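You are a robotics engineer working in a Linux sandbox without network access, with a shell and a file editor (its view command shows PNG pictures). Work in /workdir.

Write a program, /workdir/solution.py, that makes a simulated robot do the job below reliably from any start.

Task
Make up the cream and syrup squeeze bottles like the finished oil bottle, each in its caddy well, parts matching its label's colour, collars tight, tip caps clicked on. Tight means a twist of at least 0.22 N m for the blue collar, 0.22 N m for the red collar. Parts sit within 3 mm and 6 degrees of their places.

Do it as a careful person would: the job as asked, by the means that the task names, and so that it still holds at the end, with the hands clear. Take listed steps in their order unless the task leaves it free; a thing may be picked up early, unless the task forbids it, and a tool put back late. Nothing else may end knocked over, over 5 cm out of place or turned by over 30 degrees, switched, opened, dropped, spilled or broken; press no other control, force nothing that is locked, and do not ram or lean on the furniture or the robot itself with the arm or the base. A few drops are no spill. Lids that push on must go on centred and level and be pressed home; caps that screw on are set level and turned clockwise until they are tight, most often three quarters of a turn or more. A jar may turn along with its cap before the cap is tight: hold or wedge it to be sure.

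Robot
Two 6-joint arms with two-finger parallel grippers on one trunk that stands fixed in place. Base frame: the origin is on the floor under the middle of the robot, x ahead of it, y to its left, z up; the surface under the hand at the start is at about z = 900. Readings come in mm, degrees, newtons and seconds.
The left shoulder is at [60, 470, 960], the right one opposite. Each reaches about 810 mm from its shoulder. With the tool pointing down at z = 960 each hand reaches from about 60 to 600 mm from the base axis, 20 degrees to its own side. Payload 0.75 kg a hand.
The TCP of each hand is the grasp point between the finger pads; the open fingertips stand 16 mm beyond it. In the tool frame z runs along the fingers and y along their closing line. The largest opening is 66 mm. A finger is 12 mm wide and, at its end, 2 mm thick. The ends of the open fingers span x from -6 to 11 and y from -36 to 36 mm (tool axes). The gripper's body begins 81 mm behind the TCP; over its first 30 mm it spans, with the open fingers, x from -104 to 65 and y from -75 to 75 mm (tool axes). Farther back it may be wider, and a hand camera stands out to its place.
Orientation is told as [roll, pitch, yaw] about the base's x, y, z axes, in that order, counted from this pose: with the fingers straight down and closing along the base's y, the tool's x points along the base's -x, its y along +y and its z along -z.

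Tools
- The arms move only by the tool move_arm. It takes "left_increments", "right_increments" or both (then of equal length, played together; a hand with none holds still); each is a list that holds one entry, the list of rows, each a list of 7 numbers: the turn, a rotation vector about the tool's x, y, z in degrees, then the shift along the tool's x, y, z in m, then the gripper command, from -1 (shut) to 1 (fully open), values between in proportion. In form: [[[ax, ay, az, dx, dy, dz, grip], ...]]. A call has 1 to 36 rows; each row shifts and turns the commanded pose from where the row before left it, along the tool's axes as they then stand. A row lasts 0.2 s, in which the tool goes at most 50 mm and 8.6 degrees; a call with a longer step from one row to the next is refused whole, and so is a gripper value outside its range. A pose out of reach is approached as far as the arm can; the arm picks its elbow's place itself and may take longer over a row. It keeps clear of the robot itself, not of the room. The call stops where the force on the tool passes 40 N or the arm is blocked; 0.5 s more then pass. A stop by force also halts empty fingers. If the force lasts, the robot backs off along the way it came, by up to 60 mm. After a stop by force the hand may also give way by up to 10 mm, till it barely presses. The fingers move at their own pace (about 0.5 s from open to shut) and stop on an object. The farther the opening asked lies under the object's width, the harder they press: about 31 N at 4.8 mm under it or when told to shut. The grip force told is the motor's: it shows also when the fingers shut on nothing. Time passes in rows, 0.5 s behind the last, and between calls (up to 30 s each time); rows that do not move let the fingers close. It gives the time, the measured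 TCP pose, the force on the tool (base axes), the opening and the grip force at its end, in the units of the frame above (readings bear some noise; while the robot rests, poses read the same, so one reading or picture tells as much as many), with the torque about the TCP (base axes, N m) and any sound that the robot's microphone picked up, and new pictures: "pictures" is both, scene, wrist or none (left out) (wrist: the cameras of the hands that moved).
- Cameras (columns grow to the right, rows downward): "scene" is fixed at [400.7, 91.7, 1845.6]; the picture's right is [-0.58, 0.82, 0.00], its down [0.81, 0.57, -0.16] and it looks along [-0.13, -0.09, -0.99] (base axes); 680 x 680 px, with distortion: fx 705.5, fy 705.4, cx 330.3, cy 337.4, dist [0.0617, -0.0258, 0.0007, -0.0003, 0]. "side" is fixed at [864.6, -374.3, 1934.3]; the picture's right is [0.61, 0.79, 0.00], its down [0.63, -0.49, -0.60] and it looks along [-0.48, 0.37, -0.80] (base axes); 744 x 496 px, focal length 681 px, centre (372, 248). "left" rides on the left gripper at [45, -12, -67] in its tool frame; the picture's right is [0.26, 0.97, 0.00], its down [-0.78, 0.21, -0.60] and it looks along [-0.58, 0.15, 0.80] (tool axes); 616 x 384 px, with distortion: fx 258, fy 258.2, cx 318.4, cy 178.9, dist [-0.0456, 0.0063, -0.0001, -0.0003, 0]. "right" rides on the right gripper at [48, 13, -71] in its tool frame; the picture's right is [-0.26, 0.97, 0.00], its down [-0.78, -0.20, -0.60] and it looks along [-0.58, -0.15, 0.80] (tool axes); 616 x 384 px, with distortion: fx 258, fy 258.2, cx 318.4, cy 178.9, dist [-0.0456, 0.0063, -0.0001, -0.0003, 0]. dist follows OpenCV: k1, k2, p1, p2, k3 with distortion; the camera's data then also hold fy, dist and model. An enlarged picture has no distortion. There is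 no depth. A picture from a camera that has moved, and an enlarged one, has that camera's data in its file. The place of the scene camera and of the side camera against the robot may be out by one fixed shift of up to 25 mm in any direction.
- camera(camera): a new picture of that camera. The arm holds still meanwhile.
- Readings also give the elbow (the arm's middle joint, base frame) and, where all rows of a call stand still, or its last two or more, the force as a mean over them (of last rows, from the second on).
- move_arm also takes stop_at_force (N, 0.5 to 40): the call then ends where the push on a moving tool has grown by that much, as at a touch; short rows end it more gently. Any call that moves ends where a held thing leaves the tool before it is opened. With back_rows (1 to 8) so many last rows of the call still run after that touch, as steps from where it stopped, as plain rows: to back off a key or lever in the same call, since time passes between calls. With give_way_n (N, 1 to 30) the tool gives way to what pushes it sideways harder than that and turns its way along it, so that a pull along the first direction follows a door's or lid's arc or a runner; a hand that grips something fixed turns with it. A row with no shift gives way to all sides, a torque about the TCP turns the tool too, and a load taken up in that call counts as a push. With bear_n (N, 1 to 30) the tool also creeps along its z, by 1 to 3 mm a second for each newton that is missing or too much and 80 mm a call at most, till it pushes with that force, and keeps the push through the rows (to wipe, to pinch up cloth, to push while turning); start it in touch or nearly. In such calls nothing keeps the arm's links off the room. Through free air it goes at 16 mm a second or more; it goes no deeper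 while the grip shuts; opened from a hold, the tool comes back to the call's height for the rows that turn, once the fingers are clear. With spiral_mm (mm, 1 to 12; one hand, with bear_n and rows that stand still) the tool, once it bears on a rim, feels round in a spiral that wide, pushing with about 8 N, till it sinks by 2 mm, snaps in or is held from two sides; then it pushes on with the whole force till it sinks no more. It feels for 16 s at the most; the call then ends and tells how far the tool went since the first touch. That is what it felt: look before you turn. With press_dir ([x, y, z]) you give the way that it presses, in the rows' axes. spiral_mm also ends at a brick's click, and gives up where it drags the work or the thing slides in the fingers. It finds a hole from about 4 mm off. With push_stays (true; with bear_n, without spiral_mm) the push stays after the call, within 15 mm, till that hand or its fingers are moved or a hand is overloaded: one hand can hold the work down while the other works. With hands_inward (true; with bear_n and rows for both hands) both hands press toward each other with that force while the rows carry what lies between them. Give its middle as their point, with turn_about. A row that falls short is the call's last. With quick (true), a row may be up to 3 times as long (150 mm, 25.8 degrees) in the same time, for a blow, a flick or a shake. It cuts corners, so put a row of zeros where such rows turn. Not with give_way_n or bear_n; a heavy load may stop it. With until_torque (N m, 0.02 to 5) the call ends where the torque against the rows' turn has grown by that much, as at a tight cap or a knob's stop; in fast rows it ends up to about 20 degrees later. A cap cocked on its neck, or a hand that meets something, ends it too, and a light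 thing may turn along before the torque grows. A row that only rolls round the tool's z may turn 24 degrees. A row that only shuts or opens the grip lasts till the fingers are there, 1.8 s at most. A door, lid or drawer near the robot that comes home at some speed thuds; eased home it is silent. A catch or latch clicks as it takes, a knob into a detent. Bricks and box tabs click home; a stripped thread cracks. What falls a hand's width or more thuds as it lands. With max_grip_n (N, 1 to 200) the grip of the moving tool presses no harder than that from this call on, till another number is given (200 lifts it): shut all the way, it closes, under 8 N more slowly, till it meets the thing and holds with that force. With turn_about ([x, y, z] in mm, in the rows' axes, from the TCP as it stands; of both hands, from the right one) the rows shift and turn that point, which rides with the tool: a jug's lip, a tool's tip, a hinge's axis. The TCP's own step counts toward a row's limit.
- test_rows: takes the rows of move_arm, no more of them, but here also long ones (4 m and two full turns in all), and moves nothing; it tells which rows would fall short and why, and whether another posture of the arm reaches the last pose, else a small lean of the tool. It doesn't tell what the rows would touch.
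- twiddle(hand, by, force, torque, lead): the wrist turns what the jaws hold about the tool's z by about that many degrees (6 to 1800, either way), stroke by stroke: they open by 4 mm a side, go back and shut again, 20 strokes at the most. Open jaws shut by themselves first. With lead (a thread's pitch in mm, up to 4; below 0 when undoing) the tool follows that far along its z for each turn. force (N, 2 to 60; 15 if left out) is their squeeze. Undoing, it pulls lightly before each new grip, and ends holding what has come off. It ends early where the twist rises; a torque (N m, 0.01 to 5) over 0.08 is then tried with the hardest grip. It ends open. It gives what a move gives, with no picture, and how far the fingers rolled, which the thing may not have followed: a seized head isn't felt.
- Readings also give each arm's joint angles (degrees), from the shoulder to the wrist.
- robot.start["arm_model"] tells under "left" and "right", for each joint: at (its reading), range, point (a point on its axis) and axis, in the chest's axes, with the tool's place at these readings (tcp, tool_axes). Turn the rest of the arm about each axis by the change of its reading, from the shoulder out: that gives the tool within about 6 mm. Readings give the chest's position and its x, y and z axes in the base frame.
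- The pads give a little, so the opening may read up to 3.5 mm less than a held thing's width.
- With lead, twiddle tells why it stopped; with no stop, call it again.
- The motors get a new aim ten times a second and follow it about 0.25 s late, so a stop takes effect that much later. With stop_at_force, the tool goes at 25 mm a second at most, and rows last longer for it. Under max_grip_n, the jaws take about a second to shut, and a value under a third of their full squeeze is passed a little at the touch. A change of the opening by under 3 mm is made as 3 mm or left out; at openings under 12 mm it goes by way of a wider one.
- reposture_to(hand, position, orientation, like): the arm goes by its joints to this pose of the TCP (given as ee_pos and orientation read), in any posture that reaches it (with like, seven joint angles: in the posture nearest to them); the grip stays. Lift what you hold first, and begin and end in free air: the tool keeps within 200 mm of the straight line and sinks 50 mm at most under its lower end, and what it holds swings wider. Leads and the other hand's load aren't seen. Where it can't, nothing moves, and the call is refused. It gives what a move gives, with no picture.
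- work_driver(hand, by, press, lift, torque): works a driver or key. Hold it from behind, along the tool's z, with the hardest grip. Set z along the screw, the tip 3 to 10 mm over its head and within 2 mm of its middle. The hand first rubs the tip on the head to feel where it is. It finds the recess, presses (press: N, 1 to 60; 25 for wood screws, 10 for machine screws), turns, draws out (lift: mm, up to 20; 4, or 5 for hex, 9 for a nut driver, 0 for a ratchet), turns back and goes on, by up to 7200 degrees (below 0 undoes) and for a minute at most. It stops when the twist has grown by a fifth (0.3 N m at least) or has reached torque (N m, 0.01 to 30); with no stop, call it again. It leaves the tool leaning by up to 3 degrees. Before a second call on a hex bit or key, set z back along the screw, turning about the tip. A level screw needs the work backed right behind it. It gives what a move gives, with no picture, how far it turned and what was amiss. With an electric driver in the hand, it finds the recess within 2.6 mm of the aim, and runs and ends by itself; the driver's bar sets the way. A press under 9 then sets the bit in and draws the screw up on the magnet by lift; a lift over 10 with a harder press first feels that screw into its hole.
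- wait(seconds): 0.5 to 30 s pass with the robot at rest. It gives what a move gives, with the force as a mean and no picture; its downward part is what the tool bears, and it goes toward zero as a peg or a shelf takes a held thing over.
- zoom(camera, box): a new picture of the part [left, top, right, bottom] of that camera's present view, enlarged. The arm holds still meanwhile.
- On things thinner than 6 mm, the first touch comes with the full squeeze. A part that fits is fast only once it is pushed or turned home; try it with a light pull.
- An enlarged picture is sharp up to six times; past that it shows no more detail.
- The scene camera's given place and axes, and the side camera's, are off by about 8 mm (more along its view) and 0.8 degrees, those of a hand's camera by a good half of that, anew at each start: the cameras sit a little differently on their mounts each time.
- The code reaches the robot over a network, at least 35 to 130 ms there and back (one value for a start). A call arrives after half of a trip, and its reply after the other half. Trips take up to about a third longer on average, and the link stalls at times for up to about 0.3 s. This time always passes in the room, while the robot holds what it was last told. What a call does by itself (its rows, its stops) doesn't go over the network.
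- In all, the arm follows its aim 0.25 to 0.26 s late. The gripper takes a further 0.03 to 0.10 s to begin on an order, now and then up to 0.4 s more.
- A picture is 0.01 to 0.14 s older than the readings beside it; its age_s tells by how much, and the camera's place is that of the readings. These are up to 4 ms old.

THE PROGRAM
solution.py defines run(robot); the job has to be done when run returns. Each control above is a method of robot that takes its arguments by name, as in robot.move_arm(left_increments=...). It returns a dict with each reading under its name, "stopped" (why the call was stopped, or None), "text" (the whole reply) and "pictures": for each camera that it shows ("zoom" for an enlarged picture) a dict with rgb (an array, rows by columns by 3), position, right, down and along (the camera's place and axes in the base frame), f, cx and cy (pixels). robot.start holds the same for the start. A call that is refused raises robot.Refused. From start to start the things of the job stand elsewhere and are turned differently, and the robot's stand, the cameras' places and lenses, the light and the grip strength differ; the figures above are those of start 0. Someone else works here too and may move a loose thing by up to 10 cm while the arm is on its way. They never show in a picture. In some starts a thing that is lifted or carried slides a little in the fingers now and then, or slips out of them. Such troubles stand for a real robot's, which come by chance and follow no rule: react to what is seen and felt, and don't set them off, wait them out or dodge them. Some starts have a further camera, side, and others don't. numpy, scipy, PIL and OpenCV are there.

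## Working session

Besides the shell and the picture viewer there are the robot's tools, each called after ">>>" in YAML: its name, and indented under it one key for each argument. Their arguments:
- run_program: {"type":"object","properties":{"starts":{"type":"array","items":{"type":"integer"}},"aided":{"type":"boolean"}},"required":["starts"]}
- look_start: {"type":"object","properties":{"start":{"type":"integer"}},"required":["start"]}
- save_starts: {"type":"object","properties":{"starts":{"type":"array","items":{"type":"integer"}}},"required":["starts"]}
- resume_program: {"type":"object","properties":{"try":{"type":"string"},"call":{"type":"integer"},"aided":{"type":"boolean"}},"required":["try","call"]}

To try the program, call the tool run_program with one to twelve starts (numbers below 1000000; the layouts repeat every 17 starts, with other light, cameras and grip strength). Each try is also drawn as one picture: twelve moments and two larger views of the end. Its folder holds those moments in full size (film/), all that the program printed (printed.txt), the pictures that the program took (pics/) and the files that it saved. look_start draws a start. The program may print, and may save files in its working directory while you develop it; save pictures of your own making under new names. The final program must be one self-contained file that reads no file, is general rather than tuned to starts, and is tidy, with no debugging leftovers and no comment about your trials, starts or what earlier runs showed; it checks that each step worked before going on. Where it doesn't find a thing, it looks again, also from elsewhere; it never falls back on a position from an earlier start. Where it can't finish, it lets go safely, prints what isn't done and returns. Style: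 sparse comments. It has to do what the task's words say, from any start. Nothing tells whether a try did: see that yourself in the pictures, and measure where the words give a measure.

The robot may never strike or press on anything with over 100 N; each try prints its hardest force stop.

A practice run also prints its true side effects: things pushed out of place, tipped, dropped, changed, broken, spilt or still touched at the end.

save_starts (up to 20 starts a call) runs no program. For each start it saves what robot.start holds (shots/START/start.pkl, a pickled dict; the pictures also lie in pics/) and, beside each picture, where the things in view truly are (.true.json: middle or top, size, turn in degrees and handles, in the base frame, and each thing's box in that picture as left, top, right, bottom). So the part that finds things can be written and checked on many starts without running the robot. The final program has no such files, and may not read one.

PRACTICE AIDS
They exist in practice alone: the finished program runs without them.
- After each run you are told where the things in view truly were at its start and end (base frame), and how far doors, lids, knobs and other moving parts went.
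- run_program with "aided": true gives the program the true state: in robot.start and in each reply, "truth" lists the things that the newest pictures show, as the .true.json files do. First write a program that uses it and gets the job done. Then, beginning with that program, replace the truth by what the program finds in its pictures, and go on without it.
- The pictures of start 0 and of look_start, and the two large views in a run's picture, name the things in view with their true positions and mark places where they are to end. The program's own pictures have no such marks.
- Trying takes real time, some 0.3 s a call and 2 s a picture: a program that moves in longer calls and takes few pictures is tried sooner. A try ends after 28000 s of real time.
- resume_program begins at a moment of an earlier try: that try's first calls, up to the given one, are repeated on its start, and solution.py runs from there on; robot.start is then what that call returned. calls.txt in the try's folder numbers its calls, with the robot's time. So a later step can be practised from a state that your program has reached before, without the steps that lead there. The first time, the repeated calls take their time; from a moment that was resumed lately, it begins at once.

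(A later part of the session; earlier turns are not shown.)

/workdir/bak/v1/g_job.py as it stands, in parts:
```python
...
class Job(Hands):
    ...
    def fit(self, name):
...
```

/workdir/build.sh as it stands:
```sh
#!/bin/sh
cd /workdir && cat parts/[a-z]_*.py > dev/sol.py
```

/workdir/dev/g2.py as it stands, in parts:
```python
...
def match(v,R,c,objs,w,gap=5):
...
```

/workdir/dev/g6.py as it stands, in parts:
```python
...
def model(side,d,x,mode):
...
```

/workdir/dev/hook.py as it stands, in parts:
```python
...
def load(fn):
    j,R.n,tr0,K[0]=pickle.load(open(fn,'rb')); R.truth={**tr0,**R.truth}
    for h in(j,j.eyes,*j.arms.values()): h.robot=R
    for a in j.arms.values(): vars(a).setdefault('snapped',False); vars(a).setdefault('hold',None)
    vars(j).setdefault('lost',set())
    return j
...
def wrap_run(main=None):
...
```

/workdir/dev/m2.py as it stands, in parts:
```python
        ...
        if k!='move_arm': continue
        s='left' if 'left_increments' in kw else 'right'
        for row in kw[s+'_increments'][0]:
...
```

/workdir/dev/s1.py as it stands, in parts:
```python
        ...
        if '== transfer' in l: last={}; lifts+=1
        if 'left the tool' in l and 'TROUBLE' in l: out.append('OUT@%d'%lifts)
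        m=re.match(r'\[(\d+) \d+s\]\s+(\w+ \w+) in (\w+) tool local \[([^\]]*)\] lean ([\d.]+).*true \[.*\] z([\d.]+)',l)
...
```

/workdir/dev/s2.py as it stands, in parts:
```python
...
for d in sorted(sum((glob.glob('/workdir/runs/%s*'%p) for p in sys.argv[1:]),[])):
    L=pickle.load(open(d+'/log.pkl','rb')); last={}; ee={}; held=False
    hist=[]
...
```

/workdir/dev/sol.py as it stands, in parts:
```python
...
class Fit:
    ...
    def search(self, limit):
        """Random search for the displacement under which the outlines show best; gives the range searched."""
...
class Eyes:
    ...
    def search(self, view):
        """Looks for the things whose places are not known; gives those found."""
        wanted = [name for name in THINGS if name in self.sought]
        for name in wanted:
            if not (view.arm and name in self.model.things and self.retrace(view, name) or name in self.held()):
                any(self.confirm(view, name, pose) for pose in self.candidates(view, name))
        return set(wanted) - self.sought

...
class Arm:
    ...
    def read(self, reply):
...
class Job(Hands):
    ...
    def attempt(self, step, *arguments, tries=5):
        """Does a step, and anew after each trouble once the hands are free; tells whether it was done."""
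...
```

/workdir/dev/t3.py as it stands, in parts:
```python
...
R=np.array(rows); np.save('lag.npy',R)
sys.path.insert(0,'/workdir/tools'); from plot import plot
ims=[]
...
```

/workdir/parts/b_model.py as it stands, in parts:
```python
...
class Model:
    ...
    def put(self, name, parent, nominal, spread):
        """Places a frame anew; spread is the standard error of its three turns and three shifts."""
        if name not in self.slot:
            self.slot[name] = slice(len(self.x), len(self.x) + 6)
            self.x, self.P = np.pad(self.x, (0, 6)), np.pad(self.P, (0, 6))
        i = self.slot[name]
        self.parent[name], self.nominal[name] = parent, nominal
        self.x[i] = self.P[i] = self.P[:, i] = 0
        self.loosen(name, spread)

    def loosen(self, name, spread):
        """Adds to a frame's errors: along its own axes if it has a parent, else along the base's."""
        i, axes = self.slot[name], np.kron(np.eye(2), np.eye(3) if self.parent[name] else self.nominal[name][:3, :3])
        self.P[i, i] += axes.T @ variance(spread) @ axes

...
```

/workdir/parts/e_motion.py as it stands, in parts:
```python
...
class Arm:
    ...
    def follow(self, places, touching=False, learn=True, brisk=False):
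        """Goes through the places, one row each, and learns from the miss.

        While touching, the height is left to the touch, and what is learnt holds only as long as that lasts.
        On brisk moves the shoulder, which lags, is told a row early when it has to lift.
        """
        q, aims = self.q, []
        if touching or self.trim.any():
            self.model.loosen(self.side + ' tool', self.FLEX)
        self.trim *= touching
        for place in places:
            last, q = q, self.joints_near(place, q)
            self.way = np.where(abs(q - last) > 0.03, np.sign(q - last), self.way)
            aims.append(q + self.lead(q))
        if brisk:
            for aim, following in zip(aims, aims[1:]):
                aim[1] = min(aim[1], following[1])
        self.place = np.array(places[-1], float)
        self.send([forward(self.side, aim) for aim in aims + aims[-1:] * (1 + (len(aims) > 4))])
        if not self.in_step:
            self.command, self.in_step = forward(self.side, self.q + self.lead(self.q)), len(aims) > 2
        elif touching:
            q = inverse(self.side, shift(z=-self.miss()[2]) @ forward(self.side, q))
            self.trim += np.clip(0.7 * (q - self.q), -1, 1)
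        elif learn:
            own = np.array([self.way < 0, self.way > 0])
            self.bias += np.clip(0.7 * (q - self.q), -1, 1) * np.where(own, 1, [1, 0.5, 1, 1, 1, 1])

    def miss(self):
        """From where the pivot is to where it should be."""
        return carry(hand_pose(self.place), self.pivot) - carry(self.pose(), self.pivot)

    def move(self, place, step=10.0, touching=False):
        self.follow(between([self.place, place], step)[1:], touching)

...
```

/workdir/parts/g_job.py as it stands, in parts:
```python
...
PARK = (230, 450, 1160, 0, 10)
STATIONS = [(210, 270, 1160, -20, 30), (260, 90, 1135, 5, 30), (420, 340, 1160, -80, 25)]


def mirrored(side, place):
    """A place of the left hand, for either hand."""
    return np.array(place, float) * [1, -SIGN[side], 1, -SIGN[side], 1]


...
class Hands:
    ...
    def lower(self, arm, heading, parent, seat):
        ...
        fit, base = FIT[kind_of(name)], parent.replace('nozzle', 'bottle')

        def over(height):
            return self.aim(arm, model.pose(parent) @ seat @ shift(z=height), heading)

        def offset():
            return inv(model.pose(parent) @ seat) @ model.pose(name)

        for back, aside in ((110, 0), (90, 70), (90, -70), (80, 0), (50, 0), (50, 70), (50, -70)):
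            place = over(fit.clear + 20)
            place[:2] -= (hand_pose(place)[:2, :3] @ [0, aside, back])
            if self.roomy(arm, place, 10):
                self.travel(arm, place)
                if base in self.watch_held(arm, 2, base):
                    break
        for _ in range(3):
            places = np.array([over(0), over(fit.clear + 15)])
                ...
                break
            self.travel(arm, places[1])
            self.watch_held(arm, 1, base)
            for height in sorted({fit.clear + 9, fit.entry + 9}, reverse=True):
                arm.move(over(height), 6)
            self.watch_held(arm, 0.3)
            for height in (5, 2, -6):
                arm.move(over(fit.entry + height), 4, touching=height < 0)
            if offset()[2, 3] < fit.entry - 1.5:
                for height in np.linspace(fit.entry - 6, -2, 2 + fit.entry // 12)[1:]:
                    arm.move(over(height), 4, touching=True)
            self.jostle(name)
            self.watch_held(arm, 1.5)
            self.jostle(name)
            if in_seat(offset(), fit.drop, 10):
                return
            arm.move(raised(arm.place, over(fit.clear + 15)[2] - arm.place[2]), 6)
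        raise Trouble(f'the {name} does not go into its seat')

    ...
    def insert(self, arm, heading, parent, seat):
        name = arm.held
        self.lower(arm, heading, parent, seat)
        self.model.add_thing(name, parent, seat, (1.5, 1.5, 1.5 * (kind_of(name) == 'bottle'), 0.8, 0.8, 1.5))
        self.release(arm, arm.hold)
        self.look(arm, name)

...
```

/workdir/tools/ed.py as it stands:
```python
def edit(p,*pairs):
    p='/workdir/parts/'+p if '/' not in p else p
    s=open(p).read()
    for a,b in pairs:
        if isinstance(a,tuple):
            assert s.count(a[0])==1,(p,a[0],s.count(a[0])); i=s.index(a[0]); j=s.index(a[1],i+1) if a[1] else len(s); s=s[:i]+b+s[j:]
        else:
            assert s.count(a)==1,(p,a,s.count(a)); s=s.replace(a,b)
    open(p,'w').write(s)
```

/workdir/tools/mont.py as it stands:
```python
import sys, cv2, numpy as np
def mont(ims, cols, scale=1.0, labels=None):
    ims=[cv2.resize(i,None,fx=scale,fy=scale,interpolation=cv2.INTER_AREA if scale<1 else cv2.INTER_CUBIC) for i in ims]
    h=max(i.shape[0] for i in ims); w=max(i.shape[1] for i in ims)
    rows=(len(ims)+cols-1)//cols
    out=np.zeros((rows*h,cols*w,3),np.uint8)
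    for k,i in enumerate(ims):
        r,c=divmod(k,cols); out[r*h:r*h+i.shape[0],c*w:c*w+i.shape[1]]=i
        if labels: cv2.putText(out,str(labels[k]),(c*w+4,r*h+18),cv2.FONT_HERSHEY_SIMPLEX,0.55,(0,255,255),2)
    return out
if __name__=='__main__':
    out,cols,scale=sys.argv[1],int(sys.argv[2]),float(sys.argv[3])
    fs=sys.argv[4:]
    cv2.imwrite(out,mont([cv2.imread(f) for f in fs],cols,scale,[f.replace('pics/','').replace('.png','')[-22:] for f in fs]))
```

```bash
cd /workdir; sed -n 197,249p runs/023_start307/log.txt | cut -c1-175 | grep -v pic
```

```text
[165 322s]     l 2 [ 357.8  -30.1 1016.   -38.2   49. ] miss [-0.29  1.31 -3.44] turn 0.2 F [  6.2 -12.1   0.7] Tz 0.10 w65.4 +-+--+ 
[166 322s]     red bottle in None local [390.02 -55.38 900.  ] lean 0.0 | at [390.02 -55.38 900.  ] lean 0.0 | true [384.0, -54.0] z900.0 yaw -38 tilt 0
[167 324s]     l 3 [372.7 -41.8 999.6 -38.2  49. ] miss [ 3.2  -1.99  4.98] turn 0.5 F [-5.2 10.3 -0.4] Tz 0.15 w65.4 -+-+-- 
[168 325s]     l 2 [379.8 -47.4 991.8 -38.2  49. ] miss [-0.17 -0.78  0.41] turn 0.2 F [-5.3 10.7 -1.1] Tz 0.18 w65.4 -+-+-- 
[169 326s]     l 1 [384.6 -51.1 986.5 -38.2  49. ] miss [-0.47 -0.41  0.43] turn 0.2 F [-5.7 10.7 -0.5] Tz 0.09 w65.4 -+-+-- 
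[171 329s]     l 5 [ 384.6  -51.1 1011.5  -38.2   49. ] miss [-0.3  -0.32  6.15] turn 0.7 F [ 2.4 -2.6 -8.7] Tz -0.09 w46.6 +--++- 
[172 329s]     red bottle in left tool local [61.17 -0.59 60.76] lean 130.6 | at [388.27 -54.4  919.46] lean 1.2 | true [384.0, -53.0] z919.0 yaw -38 tilt 1
[173 335s]     l 17 [ 490.3  102.5 1042.   -87.3   49.4] miss [-3.05 -1.37  1.1 ] turn 1.1 F [1.3 0.7 1.8] Tz -0.13 w46.6 -+++-- 
[174 335s]     red bottle in left tool local [62.28 -0.55 60.45] lean 129.6 | at [492.34  97.53 953.61] lean 1.4 | true [485.0, 99.0] z953.0 yaw -87 tilt 1
[175 340s]     l 10 [ 494.6   19.3 1037.5  -87.7   50.4] miss [-0.77  0.11 -2.06] turn 0.3 F [0.3 0.4 1.3] Tz -0.11 w46.6 ++++-- 
[176 340s]     red bottle in left tool local [62.54 -0.5  60.29] lean 129.4 | at [495.16  12.73 952.48] lean 0.5 | true [489.0, 15.0] z952.0 yaw -87 tilt 1
[177 341s]     l 1 [ 494.6   19.4 1031.6  -87.7   50.6] miss [ 0.05  0.07 -0.55] turn 0.3 F [ 3.5 -1.7  2.2] Tz -0.17 w46.6 -+++-- 
[178 341s]     red bottle in left tool local [62.57 -0.48 60.28] lean 129.4 | at [494.32  12.45 945.7 ] lean 0.8 | true [488.0, 15.0] z945.0 yaw -88 tilt 2
[179 343s]     l 1 [ 494.6   19.3 1027.6  -87.7   50.6] miss [-0.76  0.26  0.49] turn 0.3 F [ 2.7 -0.2  1.2] Tz -0.16 w46.6 +++--- 
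[180 344s]     l 1 [ 494.6   19.3 1024.6  -87.7   50.6] miss [ 0.01 -0.28  0.75] turn 0.5 F [ 2.2 -1.9  1.8] Tz -0.19 w46.6 ++++-- 
[181 345s]     l 3 [ 494.6   19.3 1016.6  -87.7   50.6] miss [-0.85 -0.75 -3.18] turn 0.6 F [2.1 1.2 6.9] Tz -0.15 w46.6 -+++-- T
[182 346s]     l 2 [ 494.6   19.3 1008.6  -87.7   50.6] miss [ -1.31   1.46 -11.54] turn 1.3 F [ 7.5  1.  13.1] Tz -0.38 w46.6 ++++-- T
[183 347s]     l 2 [ 494.6   19.3 1000.6  -87.7   50.6] miss [ -1.64   1.46 -19.44] turn 1.3 F [ 5.9  2.8 15.8] Tz -0.31 w46.6 ++++-- T
[184 349s]     l 2 [494.6  19.3 992.6 -87.7  50.6] miss [ -1.7    1.78 -27.35] turn 1.4 F [ 7.1  1.9 19.9] Tz -0.34 w46.6 ++++-- T
[185 349s]     red bottle in left tool local [63.15 -1.22 58.45] lean 128.5 | at [495.59  14.87 934.94] lean 0.7 | true [489.0, 15.0] z933.0 yaw -87 tilt 1
[186 352s]     l 8 [ 494.6   19.3 1036.8  -87.7   50.6] miss [ 1.18 -1.    3.36] turn 0.4 F [-1.1  0.5 -7.7] Tz 0.16 w46.6 ----++ 
[187 353s]     l 1 [ 495.3   18.9 1036.8  -87.4   51.5] miss [ 0.42 -0.22  0.13] turn 0.5 F [ 3.5 -2.  -5.5] Tz -0.18 w46.6 ---+-- 
[188 353s]     red bottle in left tool local [63.91 -1.64 57.17] lean 127.4 | at [493.69  14.82 951.74] lean 1.7 | true [488.0, 12.0] z949.0 yaw -88 tilt 1
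[189 355s]     l 2 [ 495.7   19.  1030.5  -87.    52.6] miss [-0.5   2.58 -3.69] turn 0.5 F [13.4 -9.6 -0.1] Tz -0.16 w46.6 --++-- 
[190 355s]     red bottle in left tool local [64.07 -1.64 56.99] lean 127.3 | at [495.11  10.91 949.24] lean 1.0 | true [489.0, 9.0] z946.0 yaw -87 tilt 1
[191 357s]     l 2 [ 495.7   19.  1026.5  -86.9   52.7] miss [0.47 0.8  0.99] turn 0.1 F [ 14.6 -10.7  -0.2] Tz -0.19 w46.6 --++-- 
[192 358s]     l 1 [ 495.7   19.  1023.5  -86.9   52.7] miss [-0.69  0.29 -1.46] turn 0.2 F [ 13.  -10.1  -0.2] Tz -0.17 w46.6 --++-- 
[193 359s]     l 2 [ 495.7   19.  1015.5  -86.9   52.7] miss [-0.79  0.97 -7.74] turn 1.3 F [12.6 -9.   3.7] Tz -0.18 w46.6 --++-- T
[194 359s]     red bottle in left tool local [64.25 -1.64 56.79] lean 127.1 | at [495.15  12.62 938.24] lean 1.3 | true [488.0, 11.0] z935.0 yaw -87 tilt 2
[195 361s]     l 4 [ 495.7   19.  1036.5  -86.9   52.7] miss [ 0.99 -1.34  4.42] turn 0.7 F [-13.3  10.2  -5.3] Tz 0.11 w46.6 ++--++ 
[196 362s]     l 1 [ 495.7   19.  1036.5  -86.8   52.9] miss [ 0.17 -0.23  0.2 ] turn 0.9 F [-5.5  4.  -2.5] Tz -0.18 w46.6 ++--++ 
[197 362s]     red bottle in left tool local [64.27 -1.52 56.76] lean 127.1 | at [494.47  13.63 951.07] lean 1.8 | true [489.0, 10.0] z947.0 yaw -87 tilt 1
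[198 364s]     l 1 [ 495.6   19.  1030.5  -86.8   52.9] miss [-1.66  0.36 -2.53] turn 0.6 F [ 2.2 -0.7  1.8] Tz -0.18 w46.6 ++++-- 
[199 364s]     red bottle in left tool local [64.32 -1.5  56.72] lean 127.0 | at [496.4   12.67 947.76] lean 1.2 | true [490.0, 9.0] z944.0 yaw -87 tilt 1
[200 366s]     l 1 [ 495.6   19.  1026.5  -86.9   53. ] miss [-0.21  0.82  1.69] turn 0.6 F [ 4.6 -2.6  5.3] Tz -0.13 w46.6 ++++-- 
[201 366s]     l 1 [ 495.6   19.  1023.5  -86.9   53. ] miss [ 0.32  0.55 -1.41] turn 0.5 F [ 1.6 -1.3  0.8] Tz 0.14 w46.6 -++++- 
[202 368s]     l 2 [ 495.6   19.  1015.5  -86.9   53. ] miss [-1.57  3.73 -8.16] turn 1.5 F [ 8.6 -2.7 11.4] Tz -0.15 w46.6 -+++-- T
[203 368s]     red bottle in left tool local [64.3  -1.57 56.76] lean 127.0 | at [495.85   9.07 938.65] lean 1.8 | true [489.0, 8.0] z934.0 yaw -87 tilt 2
[204 370s]     l 4 [ 495.6   19.  1036.5  -86.9   53. ] miss [ 1.82 -0.14  3.61] turn 0.7 F [-14.2   8.9  -6.3] Tz 0.17 w46.6 ++--++ 
[204 370s] TROUBLE the red bottle does not go into its seat
```

```bash
cd /workdir; cat > dev/t19.py <<'E'
"""how many tries each insertion took"""
import glob,re,sys,collections
for pat in sys.argv[1:]:
    tot=collections.defaultdict(list)
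    for d in sorted(glob.glob('/workdir/runs/%s*'%pat)):
        L=open(d+'/log.txt').read().split('\n'); cur=None; out=[]
        for i,l in enumerate(L):
            m=re.search(r"== (\w+) (\w+ \w+)?",l)
            if m:
                if cur: out.append(cur)
                cur=[m.group(2),0,0] if m.group(1)=='transfer' and "'spot': None" in l else None
            elif cur and l.endswith(' T') and not L[i+1].endswith(' T'): cur[1]+=1
        for n,k,_ in out:
            if k: tot[n.split()[1]].append((k,d[-3:]))
    for k,v in tot.items(): print(pat,k,len(v),[x for x in v if x[0]>1])
E
python3 dev/t19.py 017 018 019 023
```

```text
017 bottle 13 [(2, '214'), (2, '215')]
017 nozzle 16 []
017 collar 15 [(4, '208')]
017 cap 19 [(3, '208')]
018 bottle 22 [(2, '207'), (3, '216')]
018 nozzle 21 []
018 collar 21 [(2, '209')]
018 cap 23 [(2, '207'), (4, '209')]
019 bottle 72 [(2, '227')]
019 nozzle 20 [(2, '234')]
019 collar 21 []
019 cap 23 [(2, '232'), (2, '232')]
023 bottle 33 [(2, '306'), (4, '307'), (4, '307'), (4, '307'), (4, '307'), (4, '307'), (4, '307'), (4, '307'), (4, '307'), (4, '307'), (2, '309'), (3, '311')]
023 nozzle 22 [(2, '305'), (2, '309')]
023 collar 22 []
023 cap 22 [(2, '301')]
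```

```bash
cd /workdir; cat > dev/t20.py <<'E'
"""print the touches of insertions that needed more than one try"""
import glob,re,sys
for d in sorted(sum((glob.glob('/workdir/runs/%s*'%p) for p in sys.argv[1:]),[])):
    L=open(d+'/log.txt').read().split('\n'); idx=[i for i,l in enumerate(L) if '] == ' in l]+[len(L)]
    for a,b in zip(idx,idx[1:]):
        if '== transfer' not in L[a] or "'spot': None" not in L[a]: continue
        ends=[i for i in range(a,b) if L[i].endswith(' T') and not L[i+1].endswith(' T')]
        if len(ends)>1:
            print(d[-12:],L[a][:150])
            for e in ends:
                s=e
                while L[s].endswith(' T'): s-=1
                pre=[l for l in L[a:s] if ' tool local' in l][-1]
                print('   ',re.sub(r'.*local','local',pre))
                for l in L[s:e+1]: print('       ',re.sub(r'.*miss','miss',l))
                print('   ',re.sub(r'.*local','local',[l for l in L[e:b] if ' local' in l][0])); print()
E
python3 dev/t20.py 023_start306 023_start309 023_start311 023_start305 023_start301; grep -n "max_grip\|force" bak/v4/*.py | head
```

```text
023_start301 [269 481s] == transfer blue cap {'cost': 3.9, 'side': 'left', 'grip': 12.5, 'tilt': 49.0, 'take': -22.6, 'put': -49.6, 'spot': None} (checkpoint 269) 
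    local [12.42  0.19 18.7 ] lean 131.4 | at [ 473.2   -15.17 1086.3 ] lean 1.1 | true [471.0, -9.0] z1086.0 yaw 86 tilt 0
        miss [-0.42 -0.53 -0.18] turn 1.0 F [-1.1  1.5  0.7] Tz -0.06 w14.0 -++-++ 
        miss [ 1.02  0.14 -4.84] turn 0.3 F [ 11.  -13.6   4.5] Tz 0.02 w14.0 --++-- T
    local [12.45  0.11 18.34] lean 132.1 | at [ 471.08  -15.36 1071.61] lean 1.8 | true [468.0, -9.0] z1072.0 yaw 86 tilt 0

    local [12.49  0.1  18.44] lean 131.6 | at [ 471.75  -16.44 1083.93] lean 0.6 | true [469.0, -10.0] z1084.0 yaw 86 tilt 1
        miss [ 0.3  -1.02 -5.36] turn 0.3 F [ 10.3 -13.9   5.6] Tz 0.01 w14.0 --+--+ 
        miss [-0.77 -1.01 -2.06] turn 0.5 F [ 11.1 -13.4   5. ] Tz -0.01 w14.0 --++-+ T
        miss [-0.33 -0.62 -1.56] turn 0.6 F [ 10.2 -13.4   4.9] Tz 0.07 w14.0 --++-- T
        miss [-0.12 -0.22 -3.37] turn 1.0 F [ 10.2 -12.8   4.5] Tz 0.02 w14.0 +-++-+ T
    local [12.57  0.05 18.38] lean 130.5 | at [ 472.17  -14.96 1060.83] lean 0.6 | true [469.0, -9.0] z1061.0 yaw 86 tilt 0

023_start305 [85 192s] == transfer red nozzle {'cost': 9.2, 'side': 'left', 'grip': 22, 'tilt': 35.0, 'take': -48.1, 'put': -49.2, 'spot': None} (checkpoint 85) re
    local [15.15  0.1  28.84] lean 144.6 | at [ 458.97    6.95 1042.2 ] lean 0.4 | true [463.0, 6.0] z1042.0 yaw -9 tilt 0
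        miss [-0.8  -1.63 -0.31] turn 0.3 F [ 2.6 -2.7 -2.9] Tz 0.00 w14.4 +-+--+ 
        miss [-0.55 -0.86 -2.62] turn 0.2 F [ 7.3 -9.7  2.1] Tz 0.03 w14.4 +-++-- T
        miss [-0.34 -0.34 -5.82] turn 0.3 F [  9.8 -11.5   5.1] Tz 0.00 w14.4 +-+--+ T
    local [15.14  0.05 28.82] lean 144.7 | at [ 459.63    7.14 1027.51] lean 0.5 | true [464.0, 6.0] z1028.0 yaw -9 tilt 1

    local [15.05  0.12 28.84] lean 145.0 | at [ 459.95    7.49 1045.29] lean 0.4 | true [464.0, 6.0] z1045.0 yaw -9 tilt 0
        miss [-0.62  0.21 -0.76] turn 0.4 F [ 3.1 -3.3  5.2] Tz -0.01 w14.4 ++++-- 
        miss [1.18 0.22 0.72] turn 0.5 F [ 13.5 -15.8   5.6] Tz 0.05 w14.4 +-++-- T
        miss [ 0.18  0.46 -1.18] turn 0.3 F [ 13.  -14.9   5.6] Tz 0.06 w14.4 +-+--+ T
    local [15.    0.13 28.87] lean 144.9 | at [ 459.06    7.2  1022.49] lean 0.5 | true [463.0, 6.0] z1023.0 yaw -10 tilt 0

023_start306 [32 78s] == transfer red bottle {'cost': 1.6, 'side': 'left', 'grip': 78.5, 'tilt': 28.0, 'take': -70.7, 'put': -87.7, 'spot': None} (checkpoint 32) r
    local [37.56 -0.03 78.42] lean 151.9 | at [430.3   43.61 945.76] lean 0.1 | true [429.0, 40.0] z945.0 yaw 92 tilt 1
        miss [ 0.65 -0.69  0.08] turn 0.5 F [-2.   2.7 -1.4] Tz -0.07 w46.4 +++--- 
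        miss [-0.67  0.87 -3.75] turn 0.4 F [ 3.1 -0.4  6.4] Tz -0.16 w46.4 -+++-- T
        miss [ -1.56   0.23 -10.66] turn 0.5 F [ 5.6  0.4 15.1] Tz -0.25 w46.4 ++++-- T
        miss [ -2.47   1.64 -18.59] turn 1.3 F [ 3.1  1.7 17.6] Tz -0.34 w46.4 ++++-- T
        miss [ -2.79   2.35 -26.5 ] turn 1.6 F [ 2.5  3.7 21.8] Tz -0.32 w46.4 ++++-- T
    local [39.43 -0.84 77.32] lean 150.2 | at [431.43  44.42 933.22] lean 0.6 | true [429.0, 40.0] z933.0 yaw 92 tilt 0

    local [39.75 -0.99 77.14] lean 149.9 | at [430.65  42.8  945.94] lean 0.7 | true [430.0, 39.0] z945.0 yaw 93 tilt 1
        miss [-0.46  0.86 -0.99] turn 0.4 F [ 11.7 -10.7   0.2] Tz -0.10 w46.4 --++-- 
        miss [ 0.92 -0.87  0.57] turn 0.4 F [ 13.8 -11.4  -0.2] Tz -0.11 w46.4 --++-- T
        miss [-0.56 -0.53 -3.23] turn 0.6 F [10.6 -8.3 -0.2] Tz -0.15 w46.4 --++-- T
        miss [-0.34 -1.14 -2.1 ] turn 0.2 F [-10.5   8.5  -5.1] Tz 0.07 w46.4 ++--++ T
        miss [-0.21 -0.27 -1.97] turn 0.1 F [ 2.2 -1.   5.9] Tz -0.25 w46.4 ++++-- T
    local [40.21 -0.87 76.85] lean 149.6 | at [430.79  44.36 907.75] lean 0.8 | true [430.0, 41.0] z908.0 yaw 92 tilt 1

023_start309 [259 445s] == transfer blue bottle {'cost': 1.9, 'side': 'left', 'grip': 78.5, 'tilt': 42.0, 'take': -12.4, 'put': -78.3, 'spot': None} (checkpoint 25
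    local [54.52 -0.58 66.28] lean 137.2 | at [499.94  19.82 945.34] lean 0.5 | true [500.0, 18.0] z945.0 yaw 12 tilt 0
        miss [ 0.55  0.4  -0.46] turn 0.3 F [0.2 1.  0.5] Tz -0.11 w46.5 ++++-- 
        miss [-1.02  2.69 -3.63] turn 0.8 F [ 9.9 -3.9 10.9] Tz -0.30 w46.5 ++++-- T
        miss [ -1.3    2.07 -11.29] turn 1.0 F [ 6.7 -2.8 13.7] Tz -0.32 w46.5 -+++-- T
        miss [ -1.27   1.9  -19.07] turn 1.0 F [ 6.5 -1.5 15.8] Tz -0.40 w46.5 ++++-- T
        miss [ -1.24   1.76 -26.89] turn 1.1 F [ 4.9 -2.6 17.4] Tz -0.28 w46.5 -+++-- T
    local [55.37 -0.72 65.11] lean 136.3 | at [499.86  19.19 933.16] lean 0.2 | true [499.0, 17.0] z933.0 yaw 12 tilt 1

    local [56.33 -0.91 64.15] lean 135.2 | at [499.84  20.34 945.22] lean 0.5 | true [500.0, 18.0] z945.0 yaw 12 tilt 0
        miss [ 0.08 -0.16 -1.29] turn 0.1 F [ 12.8 -10.2  -0.6] Tz -0.20 w46.5 --++-- 
        miss [-0.24  0.84 -3.87] turn 0.9 F [ 13.6 -10.    1.6] Tz -0.24 w46.5 --++-- T
        miss [  0.05   0.15 -10.7 ] turn 1.1 F [-10.7   9.    1.3] Tz -0.01 w46.5 ++--++ T
        miss [ -0.15   0.33 -18.5 ] turn 1.1 F [-2.9  5.5 12.1] Tz -0.39 w46.5 ++++-- T
        miss [ 0.66 -0.4  -2.37] turn 1.1 F [ 3.  -0.4  6.7] Tz -0.17 w46.5 ++++-- T
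    local [56.7  -1.09 63.68] lean 134.9 | at [498.28  19.99 908.47] lean 1.5 | true [499.0, 17.0] z908.0 yaw 12 tilt 1

023_start309 [299 513s] == transfer blue nozzle {'cost': 10.0, 'side': 'left', 'grip': 22, 'tilt': 42.0, 'take': -33.6, 'put': -45.8, 'spot': None} (checkpoint 299
    local [16.6  -0.03 26.28] lean 137.9 | at [ 500.47   20.03 1041.25] lean 0.3 | true [500.0, 18.0] z1041.0 yaw -137 tilt 0
        miss [ 0.44 -0.25  0.52] turn 0.1 F [ 12.6 -13.3   4.3] Tz -0.01 w14.5 +-++-- 
        miss [-0.38  0.45 -4.67] turn 0.4 F [ 10.  -10.4   4.6] Tz 0.01 w14.5 --++-- T
    local [16.45 -0.05 26.53] lean 138.2 | at [ 498.98   19.17 1030.7 ] lean 0.6 | true [498.0, 17.0] z1031.0 yaw -137 tilt 1

    local [16.62 -0.1  26.34] lean 137.9 | at [ 499.87   19.94 1045.24] lean 0.9 | true [499.0, 18.0] z1045.0 yaw -138 tilt 1
        miss [-0.38  0.44 -2.16] turn 0.8 F [  9.7 -10.4   2.7] Tz 0.00 w14.5 +-++++ 
        miss [ 0.54 -0.28 -1.67] turn 0.4 F [ 10.2 -12.1   4.6] Tz 0.00 w14.5 +-++-+ T
        miss [ 0.67 -0.12 -1.67] turn 0.4 F [ 11.  -11.9   4.3] Tz 0.00 w14.5 +-++-+ T
    local [16.48  0.09 26.48] lean 138.0 | at [ 498.19   20.42 1022.92] lean 0.7 | true [497.0, 18.0] z1023.0 yaw -138 tilt 0

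023_start311 [61 131s] == transfer red bottle {'cost': 5.4, 'side': 'left', 'grip': 78.5, 'tilt': 56.0, 'take': -72.0, 'put': -11.9, 'spot': None} (checkpoint 61) 
    local [73.52 -0.43 55.92] lean 123.1 | at [486.71 150.79 945.63] lean 0.2 | true [485.0, 149.0] z945.0 yaw -12 tilt 1
        miss [ 0.5   0.49 -0.17] turn 0.2 F [ 0.5 -1.4  0.8] Tz 0.26 w46.4 -++--+ 
        miss [ 0.1   0.51 -2.87] turn 0.4 F [-1.2 -2.5  6.5] Tz 0.26 w46.4 -++--+ T
        miss [ -2.24   0.99 -10.83] turn 1.2 F [-3.9 -1.5 10.8] Tz 0.30 w46.4 -++--+ T
        miss [ -4.3    1.54 -19.1 ] turn 1.7 F [-5.7  2.1 13.7] Tz 0.11 w46.4 -++--+ T
        miss [ -5.76   2.39 -26.88] turn 2.1 F [-8.6  5.7 14.2] Tz -0.06 w46.4 -++--+ T
    local [75.14 -0.55 52.43] lean 120.5 | at [488.37 149.23 933.8 ] lean 1.0 | true [486.0, 149.0] z933.0 yaw -11 tilt 2

    local [74.86 -0.26 53.26] lean 121.2 | at [486.67 150.19 946.7 ] lean 0.6 | true [485.0, 149.0] z946.0 yaw -12 tilt 2
        miss [ 0.43  0.01 -0.84] turn 0.2 F [-1.4 -0.8  1.2] Tz 0.28 w46.4 -++--+ 
        miss [ 0.24 -0.19 -2.7 ] turn 0.4 F [-2.8 -1.9  6.3] Tz 0.40 w46.4 -++--+ T
        miss [ -2.6    0.68 -11.05] turn 1.0 F [-5.1  1.9  9.6] Tz 0.36 w46.4 -++--+ T
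        miss [ -4.27   1.26 -18.91] turn 1.8 F [-5.9  1.7 13.7] Tz 0.40 w46.4 -++--+ T
        miss [ -5.93   2.16 -26.98] turn 2.3 F [-4.6  4.3 15.3] Tz -0.07 w46.4 -++--+ T
    local [74.86 -0.22 49.87] lean 120.3 | at [489.78 149.53 935.16] lean 1.4 | true [486.0, 148.0] z933.0 yaw -12 tilt 1

    local [75.65 -0.05 51.49] lean 120.0 | at [486.66 149.49 947.46] lean 0.6 | true [486.0, 148.0] z947.0 yaw -12 tilt 0
        miss [-0.96 -0.42 -1.98] turn 0.3 F [-0.9 -0.7  2.1] Tz 0.34 w46.4 -++--+ 
        miss [-0.6  -1.03 -3.36] turn 0.5 F [-3.7  0.3  6.2] Tz 0.28 w46.4 -++--+ T
        miss [ -2.82  -0.28 -11.39] turn 1.3 F [-4.5  0.9  9.7] Tz 0.29 w46.4 -++--+ T
        miss [-1.34  1.34 -3.26] turn 0.2 F [ 0.5 -0.4  1.5] Tz 0.20 w46.4 -++--+ T
        miss [-1.3   0.48 -3.24] turn 0.3 F [ 3.2 -2.2  2.1] Tz 0.27 w46.4 +++--+ T
    local [77.16  0.06 48.07] lean 117.5 | at [484.   151.42 910.25] lean 2.2 | true [485.0, 149.0] z909.0 yaw -12 tilt 2

bak/v4/e_motion.py:172:        self.force, self.torque = (np.array(reply[self.side + key]) for key in ('_ft_force', '_wrist_torque'))
bak/v4/e_motion.py:273:    def set_grip(self, opening, force=200):
bak/v4/e_motion.py:276:            self.send([self.command], max_grip_n=force)
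bak/v4/f_plan.py:15:def make_grip(height, width, force=200, yaw=None, cost=0, gap=23, pad=PAD):
bak/v4/f_plan.py:17:    return SimpleNamespace(height=height, width=width, opening=min(width + gap, 66), force=force, yaw=yaw, cost=cost,
bak/v4/g_job.py:107:        arm.set_grip(0, grip.force)
bak/v4/g_job.py:279:            if arm.snapped or arm.force[2] > 30 or norm(arm.miss()) > 4.5:
bak/v4/h_job.py:97:                arm.set_grip(0, arm.hold.force)
bak/v4/sol.py:1000:        self.force, self.torque = (np.array(reply[self.side + key]) for key in ('_ft_force', '_wrist_torque'))
bak/v4/sol.py:1101:    def set_grip(self, opening, force=200):
```

```bash
cd /workdir; cat > /tmp/e.py <<'E'
import sys; sys.path.insert(0,'/workdir/tools')
from ed import edit
edit('e_motion.py',("""        if touching or self.trim.any():
            self.model.loosen(self.side + ' tool', self.FLEX)
        self.trim *= touching
""","""        if touching:
            self.model.loosen(self.side + ' tool', self.FLEX)
        elif self.trim.any():
            self.model.forget(self.side + ' tool', self.FLEX)
        self.trim *= touching
"""))
edit('b_model.py',("""        i = self.slot[name]
        self.parent[name], self.nominal[name] = parent, nominal
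        self.x[i] = self.P[i] = self.P[:, i] = 0
        self.loosen(name, spread)
""","""        self.parent[name], self.nominal[name] = parent, nominal
        self.forget(name, spread)

    def forget(self, name, spread):
        i = self.slot[name]
        self.x[i] = self.P[i] = self.P[:, i] = 0
        self.loosen(name, spread)
"""))
edit('g_job.py',("""def mirrored(""","""def mirrored("""),
("""STATIONS = [(210, 270, 1160, -20, 30), (260, 90, 1135, 5, 30), (420, 340, 1160, -80, 25)]
""","""STATIONS = [(210, 270, 1160, -20, 30), (260, 90, 1135, 5, 30), (420, 340, 1160, -80, 25)]
SPIRAL = [(1.5 + k / 6) * np.array([np.cos(k), np.sin(k), 0, 0.6 * np.sin(2.4 * k), 0]) for k in range(16)]
"""),
("""            if offset()[2, 3] < fit.entry - 1.5:
                for height in np.linspace(fit.entry - 6, -2, 2 + fit.entry // 12)[1:]:
                    arm.move(over(height), 4, touching=True)
""","""            if offset()[2, 3] < fit.entry - 1.5:
                all(sink(over(height)) for height in np.linspace(fit.entry - 6, -2, 2 + fit.entry // 12)[1:])
"""),
("""        for back, aside in ((110, 0),""","""        def sink(place):
            \"\"\"Goes down to the place, feeling round if the part catches on the rim; tells whether it got there.\"\"\"
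            for nudge in [0, *SPIRAL]:
                arm.move(place + nudge, 4, touching=True)
                if arm.miss()[2] > -7.5:
                    return True
            return False

        for back, aside in ((110, 0),"""))
E
python3 /tmp/e.py; cat > dev/scen2.py <<'E'
"""practice: only the bottles, from a checkpoint"""
from hook import *
import hook
def mk(fn):
    def main(r):
        j=load(fn)
        for n in ('red bottle','blue bottle'): j.attempt(j.fit,n,tries=2)
    return wrap_run(main)
E
./build.sh; printf "import sys; sys.path.insert(0,'/workdir/dev')\nimport scen2\nrun=scen2.mk('/workdir/runs/023_start307/ck_58.pkl')\n" > solution.py; sed -n 55,60p runs/023_start307/calls.txt | cut -c1-120
```

```text
55 141.3 s move_arm
56 145.3 s move_arm
57 145.3 s camera
58 146.2 s zoom
59 162.7 s move_arm
60 162.8 s camera
```

>>> resume_program:
  try: "023_start307"
  call: 58
  aided: true

```text
start 307: the program ran to its end; ended at 250 s after 63 calls; force stops 0; side effects: none; picture: runs/024_start307/film.png
truly, at the start (base frame, mm): stone caddy middle [486.0, 63.0, 918.0], turned -88.0 degrees; cream squeeze bottle middle [334.0, 375.0, 962.0], turned -115.0 degrees; blue nozzle middle [392.0, 139.0, 925.0], turned -38.0 degrees; syrup squeeze bottle middle [421.0, -116.0, 962.0], turned -10.0 degrees; red nozzle middle [510.0, -150.0, 925.0], turned -40.0 degrees; blue collar middle [345.0, 23.0, 908.0], turned 171.0 degrees; blue tip cap middle [378.0, 95.0, 909.0], turned 178.0 degrees; red collar middle [297.0, -67.0, 908.0], turned -130.0 degrees; red tip cap middle [421.0, -184.0, 909.0], turned 105.0 degrees; finished oil bottle middle [465.0, 342.0, 985.0], turned -96.0 degrees; top baking cabinet drawer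 middle [477.0, -170.0, 779.0], slid to 0.0 (shut 0.0, open 475.0); mug middle [660.0, 140.0, 947.0], turned 110.0 degrees
truly, at the end (base frame, mm): stone caddy middle [486.0, 63.0, 918.0], turned -88.0 degrees; cream squeeze bottle middle [485.0, 111.0, 970.0], turned -88.0 degrees; blue nozzle middle [392.0, 139.0, 925.0], turned -38.0 degrees; syrup squeeze bottle middle [488.0, 15.0, 970.0], turned 1.0 degrees; red nozzle middle [510.0, -150.0, 925.0], turned -40.0 degrees; blue collar middle [345.0, 23.0, 908.0], turned 171.0 degrees; blue tip cap middle [378.0, 95.0, 909.0], turned 178.0 degrees; red collar middle [297.0, -67.0, 908.0], turned -130.0 degrees; red tip cap middle [421.0, -184.0, 909.0], turned 105.0 degrees; mug middle [660.0, 140.0, 947.0], turned 110.0 degrees; finished oil bottle middle [465.0, 342.0, 985.0], turned -96.0 degrees; tongs middle [686.0, 29.0, 915.0], turned 0.0 degrees; top baking cabinet drawer middle [477.0, -170.0, 779.0], slid to 0.0 (shut 0.0, open 475.0); dial middle [825.0, 255.0, 948.0], turned to 0.0 degrees (shut 0.0, open 355.0); steel vanilla cup middle [615.0, 482.0, 953.0], turned -90.0 degrees; kitchen timer middle [825.0, 255.0, 917.0], turned -90.0 degrees
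truly, parts that move: top baking cabinet drawer slides from 0 (shut) to 475 (open) mm: 0 at the start, 0 to 0 on the way, 0 at the end; toaster oven temperature dial turns from 0 (shut) to 270 (open) degrees: 0 at the start, 0 to 0 on the way, 0 at the end; toaster oven timer dial turns from 0 (shut) to 270 (open) degrees: 0 at the start, 0 to 0 on the way, 0 at the end; toaster oven door turns from 0 (shut) to 88 (open) degrees: -0 at the start, -0 to -0 on the way, -0 at the end; second baking cabinet drawer slides from 0 (shut) to 475 (open) mm: 0 at the start, 0 to 0 on the way, 0 at the end; dial turns from 0 (shut) to 355 (open) degrees: 0 at the start, 0 to 0 on the way, 0 at the end
[121 250s] end real 104s cpu 22s pics 18
```

```bash
cd /workdir; grep -v pic runs/024_start307/log.txt | cut -c1-175 | sed -n 12,75p
```

```text
[71 174s]     r 7 [ 427.4  -72.8 1042.    90.1   57.3] miss [-1.78 -1.2   0.04] turn 0.2 F [12.3  7.  -1.3] Tz 0.31 w46.6 +-++-- 
[72 174s]     red bottle in right tool local [68.12  0.82 53.13] lean 122.3 | at [428.4  -64.28 954.78] lean 0.7 | true [421.0, -61.0] z955.0 yaw 0 tilt 2
[73 179s]     r 16 [ 497.     3.  1037.    90.1   57.7] miss [-2.29  1.1  -4.86] turn 0.3 F [4.  0.9 2.1] Tz 0.29 w46.6 ++++-- 
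[74 179s]     red bottle in right tool local [68.06  1.19 53.27] lean 122.4 | at [497.95   9.8  955.03] lean 0.6 | true [490.0, 13.0] z954.0 yaw 0 tilt 2
[75 181s]     r 1 [ 497.3    3.  1031.    90.    57.6] miss [-0.86  0.58 -0.74] turn 0.2 F [3.2 1.5 1.7] Tz 0.25 w46.6 ++++-- 
[76 181s]     red bottle in right tool local [68.02  1.19 53.32] lean 122.4 | at [497.09   9.87 945.  ] lean 0.8 | true [490.0, 13.0] z944.0 yaw 0 tilt 2
[77 182s]     r 1 [ 497.4    2.9 1027.    89.9   57.6] miss [-0.48  0.15 -1.6 ] turn 0.2 F [2.9 0.9 2.4] Tz 0.27 w46.6 ++++-- 
[78 183s]     r 1 [ 497.4    2.9 1024.    89.9   57.6] miss [-0.69 -0.35  0.1 ] turn 0.2 F [3.5 1.  1.9] Tz 0.32 w46.6 -+++-- 
[79 184s]     r 2 [ 497.4    2.9 1016.    89.9   57.6] miss [ 0.83 -2.25 -3.14] turn 1.3 F [ 7.7  1.5 10.3] Tz 0.44 w46.6 -+++-- T
[80 186s]     r 2 [ 497.4    2.9 1008.    89.9   57.6] miss [  0.93  -2.16 -11.06] turn 1.4 F [ 8.3 -0.8 12.9] Tz 0.52 w46.6 ++++-- T
[81 186s]     r 1 [ 498.9    2.9 1008.    89.9   57.6] miss [  2.53  -1.86 -11.18] turn 0.6 F [-11.8  -8.1   3.9] Tz -0.09 w46.6 ++---- T
[82 187s]     r 1 [ 498.3    4.3 1008.    90.6   57.6] miss [  1.4   -0.64 -11.44] turn 0.3 F [-17.7 -12.2   1.8] Tz -0.17 w46.6 -+-++- T
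[83 188s]     r 1 [ 496.6    4.6 1008.    88.8   57.6] miss [  0.33   0.19 -11.39] turn 0.5 F [12.6  5.7  2.8] Tz 0.47 w46.6 +-++-- T
[84 189s]     r 1 [ 495.4    3.2 1008.    90.9   57.6] miss [-0.44 -0.64 -0.59] turn 0.8 F [-14.3  -6.3  -3.1] Tz -0.20 w46.6 -++++- T
[85 191s]     r 3 [ 497.4    2.9 1000.    89.9   57.6] miss [ 0.93 -1.01 -0.7 ] turn 0.7 F [3.8 4.2 2.7] Tz 0.35 w46.6 -+++-- T
[86 192s]     r 2 [497.4   2.9 992.   89.9  57.6] miss [ 1.06 -1.3  -2.99] turn 0.6 F [17.3 12.1 -0.5] Tz 0.55 w46.6 --++-- T
[87 192s]     red bottle in right tool local [67.77  0.68 52.84] lean 122.5 | at [495.54  11.68 908.39] lean 0.6 | true [487.0, 14.0] z908.0 yaw 0 tilt 1
[89 195s]     r 2 [497.3  -5.5 999.4  89.9  57.6] miss [ 1.92 -1.64 -3.78] turn 0.7 F [13.8 10.3 -1.6] Tz -0.28 w65.4 --+-+- 
[90 196s]     r 4 [ 497.3  -35.1 1021.1   89.9   57.6] miss [ 0.31 -0.89 -0.14] turn 0.3 F [14.6  9.  -0.1] Tz -0.28 w65.4 --+-+- 
[91 196s]     red bottle in caddy local [48.18 -0.45  8.13] lean 0.4 | at [496.28  11.25 908.13] lean 0.4 | true [488.0, 15.0] z908.0 yaw 1 tilt 0
[93 208s]     r 41 [ 230. -450. 1160.   -0.   10.] miss [ 3.42 -0.05  4.69] turn 1.1 F [ 1.4  0.8 -6.1] Tz -0.04 w65.4 ---++- 
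[94 211s]     l 8 [ 278.4  402.7 1086.3  -25.    35. ] miss [-0.09  0.84 -4.82] turn 0.8 F [ 3.6 -2.4  6.5] Tz 0.02 w65.9 --++-- 
[96 214s]     l 6 [ 317.   385.2 1024.8  -25.2   35. ] miss [-0.74  0.43 -0.08] turn 0.3 F [-0.2  1.9  5.1] Tz -0.05 w65.9 ++++-+ 
[97 214s]     blue bottle in None local [344.95 372.2  900.  ] lean 0.0 | at [344.95 372.2  900.  ] lean 0.0 | true [334.0, 375.0] z900.0 yaw -115 tilt 0
[98 216s]     l 3 [ 330.2  379.1 1004.3  -25.2   35. ] miss [-0.34 -0.25  0.05] turn 0.4 F [1.  0.1 5.6] Tz -0.06 w65.9 ++++-- 
[99 217s]     l 2 [336.5 376.2 994.5 -25.2  35. ] miss [-1.13  0.66 -0.47] turn 0.4 F [0.  0.1 6.1] Tz -0.07 w65.9 ++++-- 
[100 218s]     l 1 [340.6 374.2 988.  -25.2  35. ] miss [-0.42 -0.81 -0.51] turn 0.3 F [0.5 0.8 4. ] Tz -0.08 w65.9 +++--+ 
[102 222s]     l 5 [ 340.6  374.2 1013.   -25.2   35. ] miss [ 2.79 -0.25  6.6 ] turn 1.0 F [ 2.4 -0.3 -8.7] Tz 0.04 w46.6 ----++ 
[103 222s]     blue bottle in left tool local [47.3   0.41 74.49] lean 144.5 | at [340.49 374.06 918.23] lean 1.6 | true [331.0, 376.0] z918.0 yaw -115 tilt 1
[105 232s]     l 35 [ 424.7  105.8 1044.1    1.5   35.5] miss [ 0.27  2.88 -3.63] turn 0.6 F [ 1.1 -0.5  1.5] Tz 0.11 w46.6 +++--+ 
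[106 232s]     blue bottle in left tool local [47.4   0.25 74.55] lean 144.4 | at [429.78 103.24 958.61] lean 0.5 | true [420.0, 107.0] z958.0 yaw -88 tilt 1
[107 236s]     l 8 [ 488.8  107.4 1039.2    1.7   35.6] miss [-0.27  0.81 -0.41] turn 0.1 F [ 0.9 -1.7  2.5] Tz 0.13 w46.6 -++--+ 
[108 236s]     blue bottle in left tool local [47.49  0.28 74.52] lean 144.3 | at [493.63 107.32 951.7 ] lean 0.2 | true [485.0, 111.0] z951.0 yaw -88 tilt 0
[109 238s]     l 1 [ 488.8  107.4 1033.2    1.6   35.7] miss [ 0.4   0.95 -0.06] turn 0.3 F [ 1.5 -1.9  2.2] Tz 0.10 w46.6 -++--+ 
[110 238s]     blue bottle in left tool local [47.48  0.29 74.51] lean 144.4 | at [493.53 107.07 945.11] lean 0.2 | true [485.0, 111.0] z945.0 yaw -88 tilt 0
[111 240s]     l 2 [ 488.8  107.4 1029.2    1.7   35.6] miss [0.16 0.58 0.22] turn 0.3 F [ 0.9 -2.3  2.1] Tz 0.08 w46.6 -++--+ 
[112 241s]     l 1 [ 488.8  107.4 1026.2    1.7   35.6] miss [-1.21 -0.52  0.54] turn 0.3 F [ 0.5 -1.2  1. ] Tz -0.06 w46.6 -++--+ 
[113 242s]     l 2 [ 488.8  107.4 1018.2    1.7   35.6] miss [ 0.27 -0.47 -0.08] turn 0.3 F [ 1.8 -1.4  2.3] Tz 0.12 w46.6 +++--+ T
[114 243s]     l 2 [ 488.8  107.4 1010.2    1.7   35.6] miss [ 0.42  0.71 -0.93] turn 0.2 F [ 1.1 -2.   3.1] Tz 0.14 w46.6 +++--+ T
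[115 244s]     l 2 [ 488.8  107.4 1002.2    1.7   35.6] miss [0.14 0.25 0.82] turn 0.1 F [ 1.1 -2.2  2. ] Tz 0.14 w46.6 +++--+ T
[116 245s]     l 2 [488.8 107.4 994.2   1.7  35.6] miss [-0.55  0.42 -1.97] turn 0.5 F [ 1.5 -6.   7.8] Tz 0.16 w46.6 -++--+ T
[117 245s]     blue bottle in left tool local [47.97  0.33 74.11] lean 143.9 | at [493.95 107.71 908.19] lean 0.3 | true [484.0, 111.0] z908.0 yaw -88 tilt 0
[119 248s]     l 2 [ 482.9  107.2 1004.3    1.7   35.6] miss [ 0.51 -0.96  2.82] turn 0.5 F [ 0.5  0.1 -4.9] Tz -0.08 w65.4 +--++- 
[120 250s]     l 4 [ 462.5  106.6 1035.8    1.7   35.6] miss [-1.01 -0.36  1.15] turn 0.5 F [ 0.3  1.2 -6.5] Tz -0.10 w65.4 +--++- 
[121 250s]     blue bottle in caddy local [-47.99   0.2    7.75] lean 0.4 | at [493.93 107.76 907.75] lean 0.4 | true [485.0, 111.0] z908.0 yaw -88 tilt 0
```

```bash
cd /workdir; cat > dev/t21.py <<'E'
import glob,re,pickle
from dbg import *
for d in sorted(glob.glob('/workdir/runs/0*')):
    try: L=open(d+'/log.txt').read().split('\n')
    except Exception: continue
    for i,l in enumerate(L):
        if '!!' in l and 'left the tool' in l:
            n=int(re.match(r'\[(\d+)',l).group(1))
            pre=[x for x in L[:i] if ' tool local' in x][-1:]
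            name=' '.join(pre[0].split(']')[1].split()[:2]) if pre else ''
            post=[x for x in L[i:] if name+' in None' in x][:1]
            try:
                log=pickle.load(open(d+'/log.pkl','rb')); r=[x for x in log if x[2].get('stopped') and 'left the tool' in x[2]['stopped']][0]; side='left' if 'left_increments' in r[1] else 'right'; pos=r[2][side+'_ee_pos']; t=[t for t in (r[2].get('truth') or [])]
            except Exception as e: pos=e
            print(d[-12:],n,name,re.search(r'row \d+',l).group(0),'tcp',pos,'| before',re.sub(r'.*true','',pre[0]) if pre else '','| after',re.sub(r'.*true','',post[0]) if post else '')
E
cd dev; python3 t21.py
```

```text
018_start217 40 red bottle row 4 tcp [300.6, -161.8, 1057.7] | before  [305.0, -184.0] z917.0 yaw 5 tilt 1 | after  [305.0, -184.0] z900.0 yaw 6 tilt 0
019_start226 311 blue bottle row 4 tcp [478.6, 59.1, 1080.5] | before  [483.0, 50.0] z915.0 yaw -135 tilt 1 | after  [483.0, 39.0] z900.0 yaw -125 tilt 0
019_start231 64 blue bottle row 5 tcp [495.9, -97.7, 1084.0] | before  [517.0, -103.0] z916.0 yaw 0 tilt 1 | after  [466.0, -131.0] z900.0 yaw 82 tilt 90
020_start231 64 blue bottle row 5 tcp [494.2, -97.2, 1083.1] | before  [520.0, -102.0] z916.0 yaw 1 tilt 1 | after 
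023_start300 51 red bottle row 6 tcp [429.2, -188.2, 1066.3] | before  [427.0, -211.0] z918.0 yaw -90 tilt 1 | after  [350.0, -206.0] z900.0 yaw -88 tilt 90
023_start307 344 blue bottle row 7 tcp [347.3, 334.2, 1054.4] | before  [332.0, 376.0] z918.0 yaw -115 tilt 2 | after 
```

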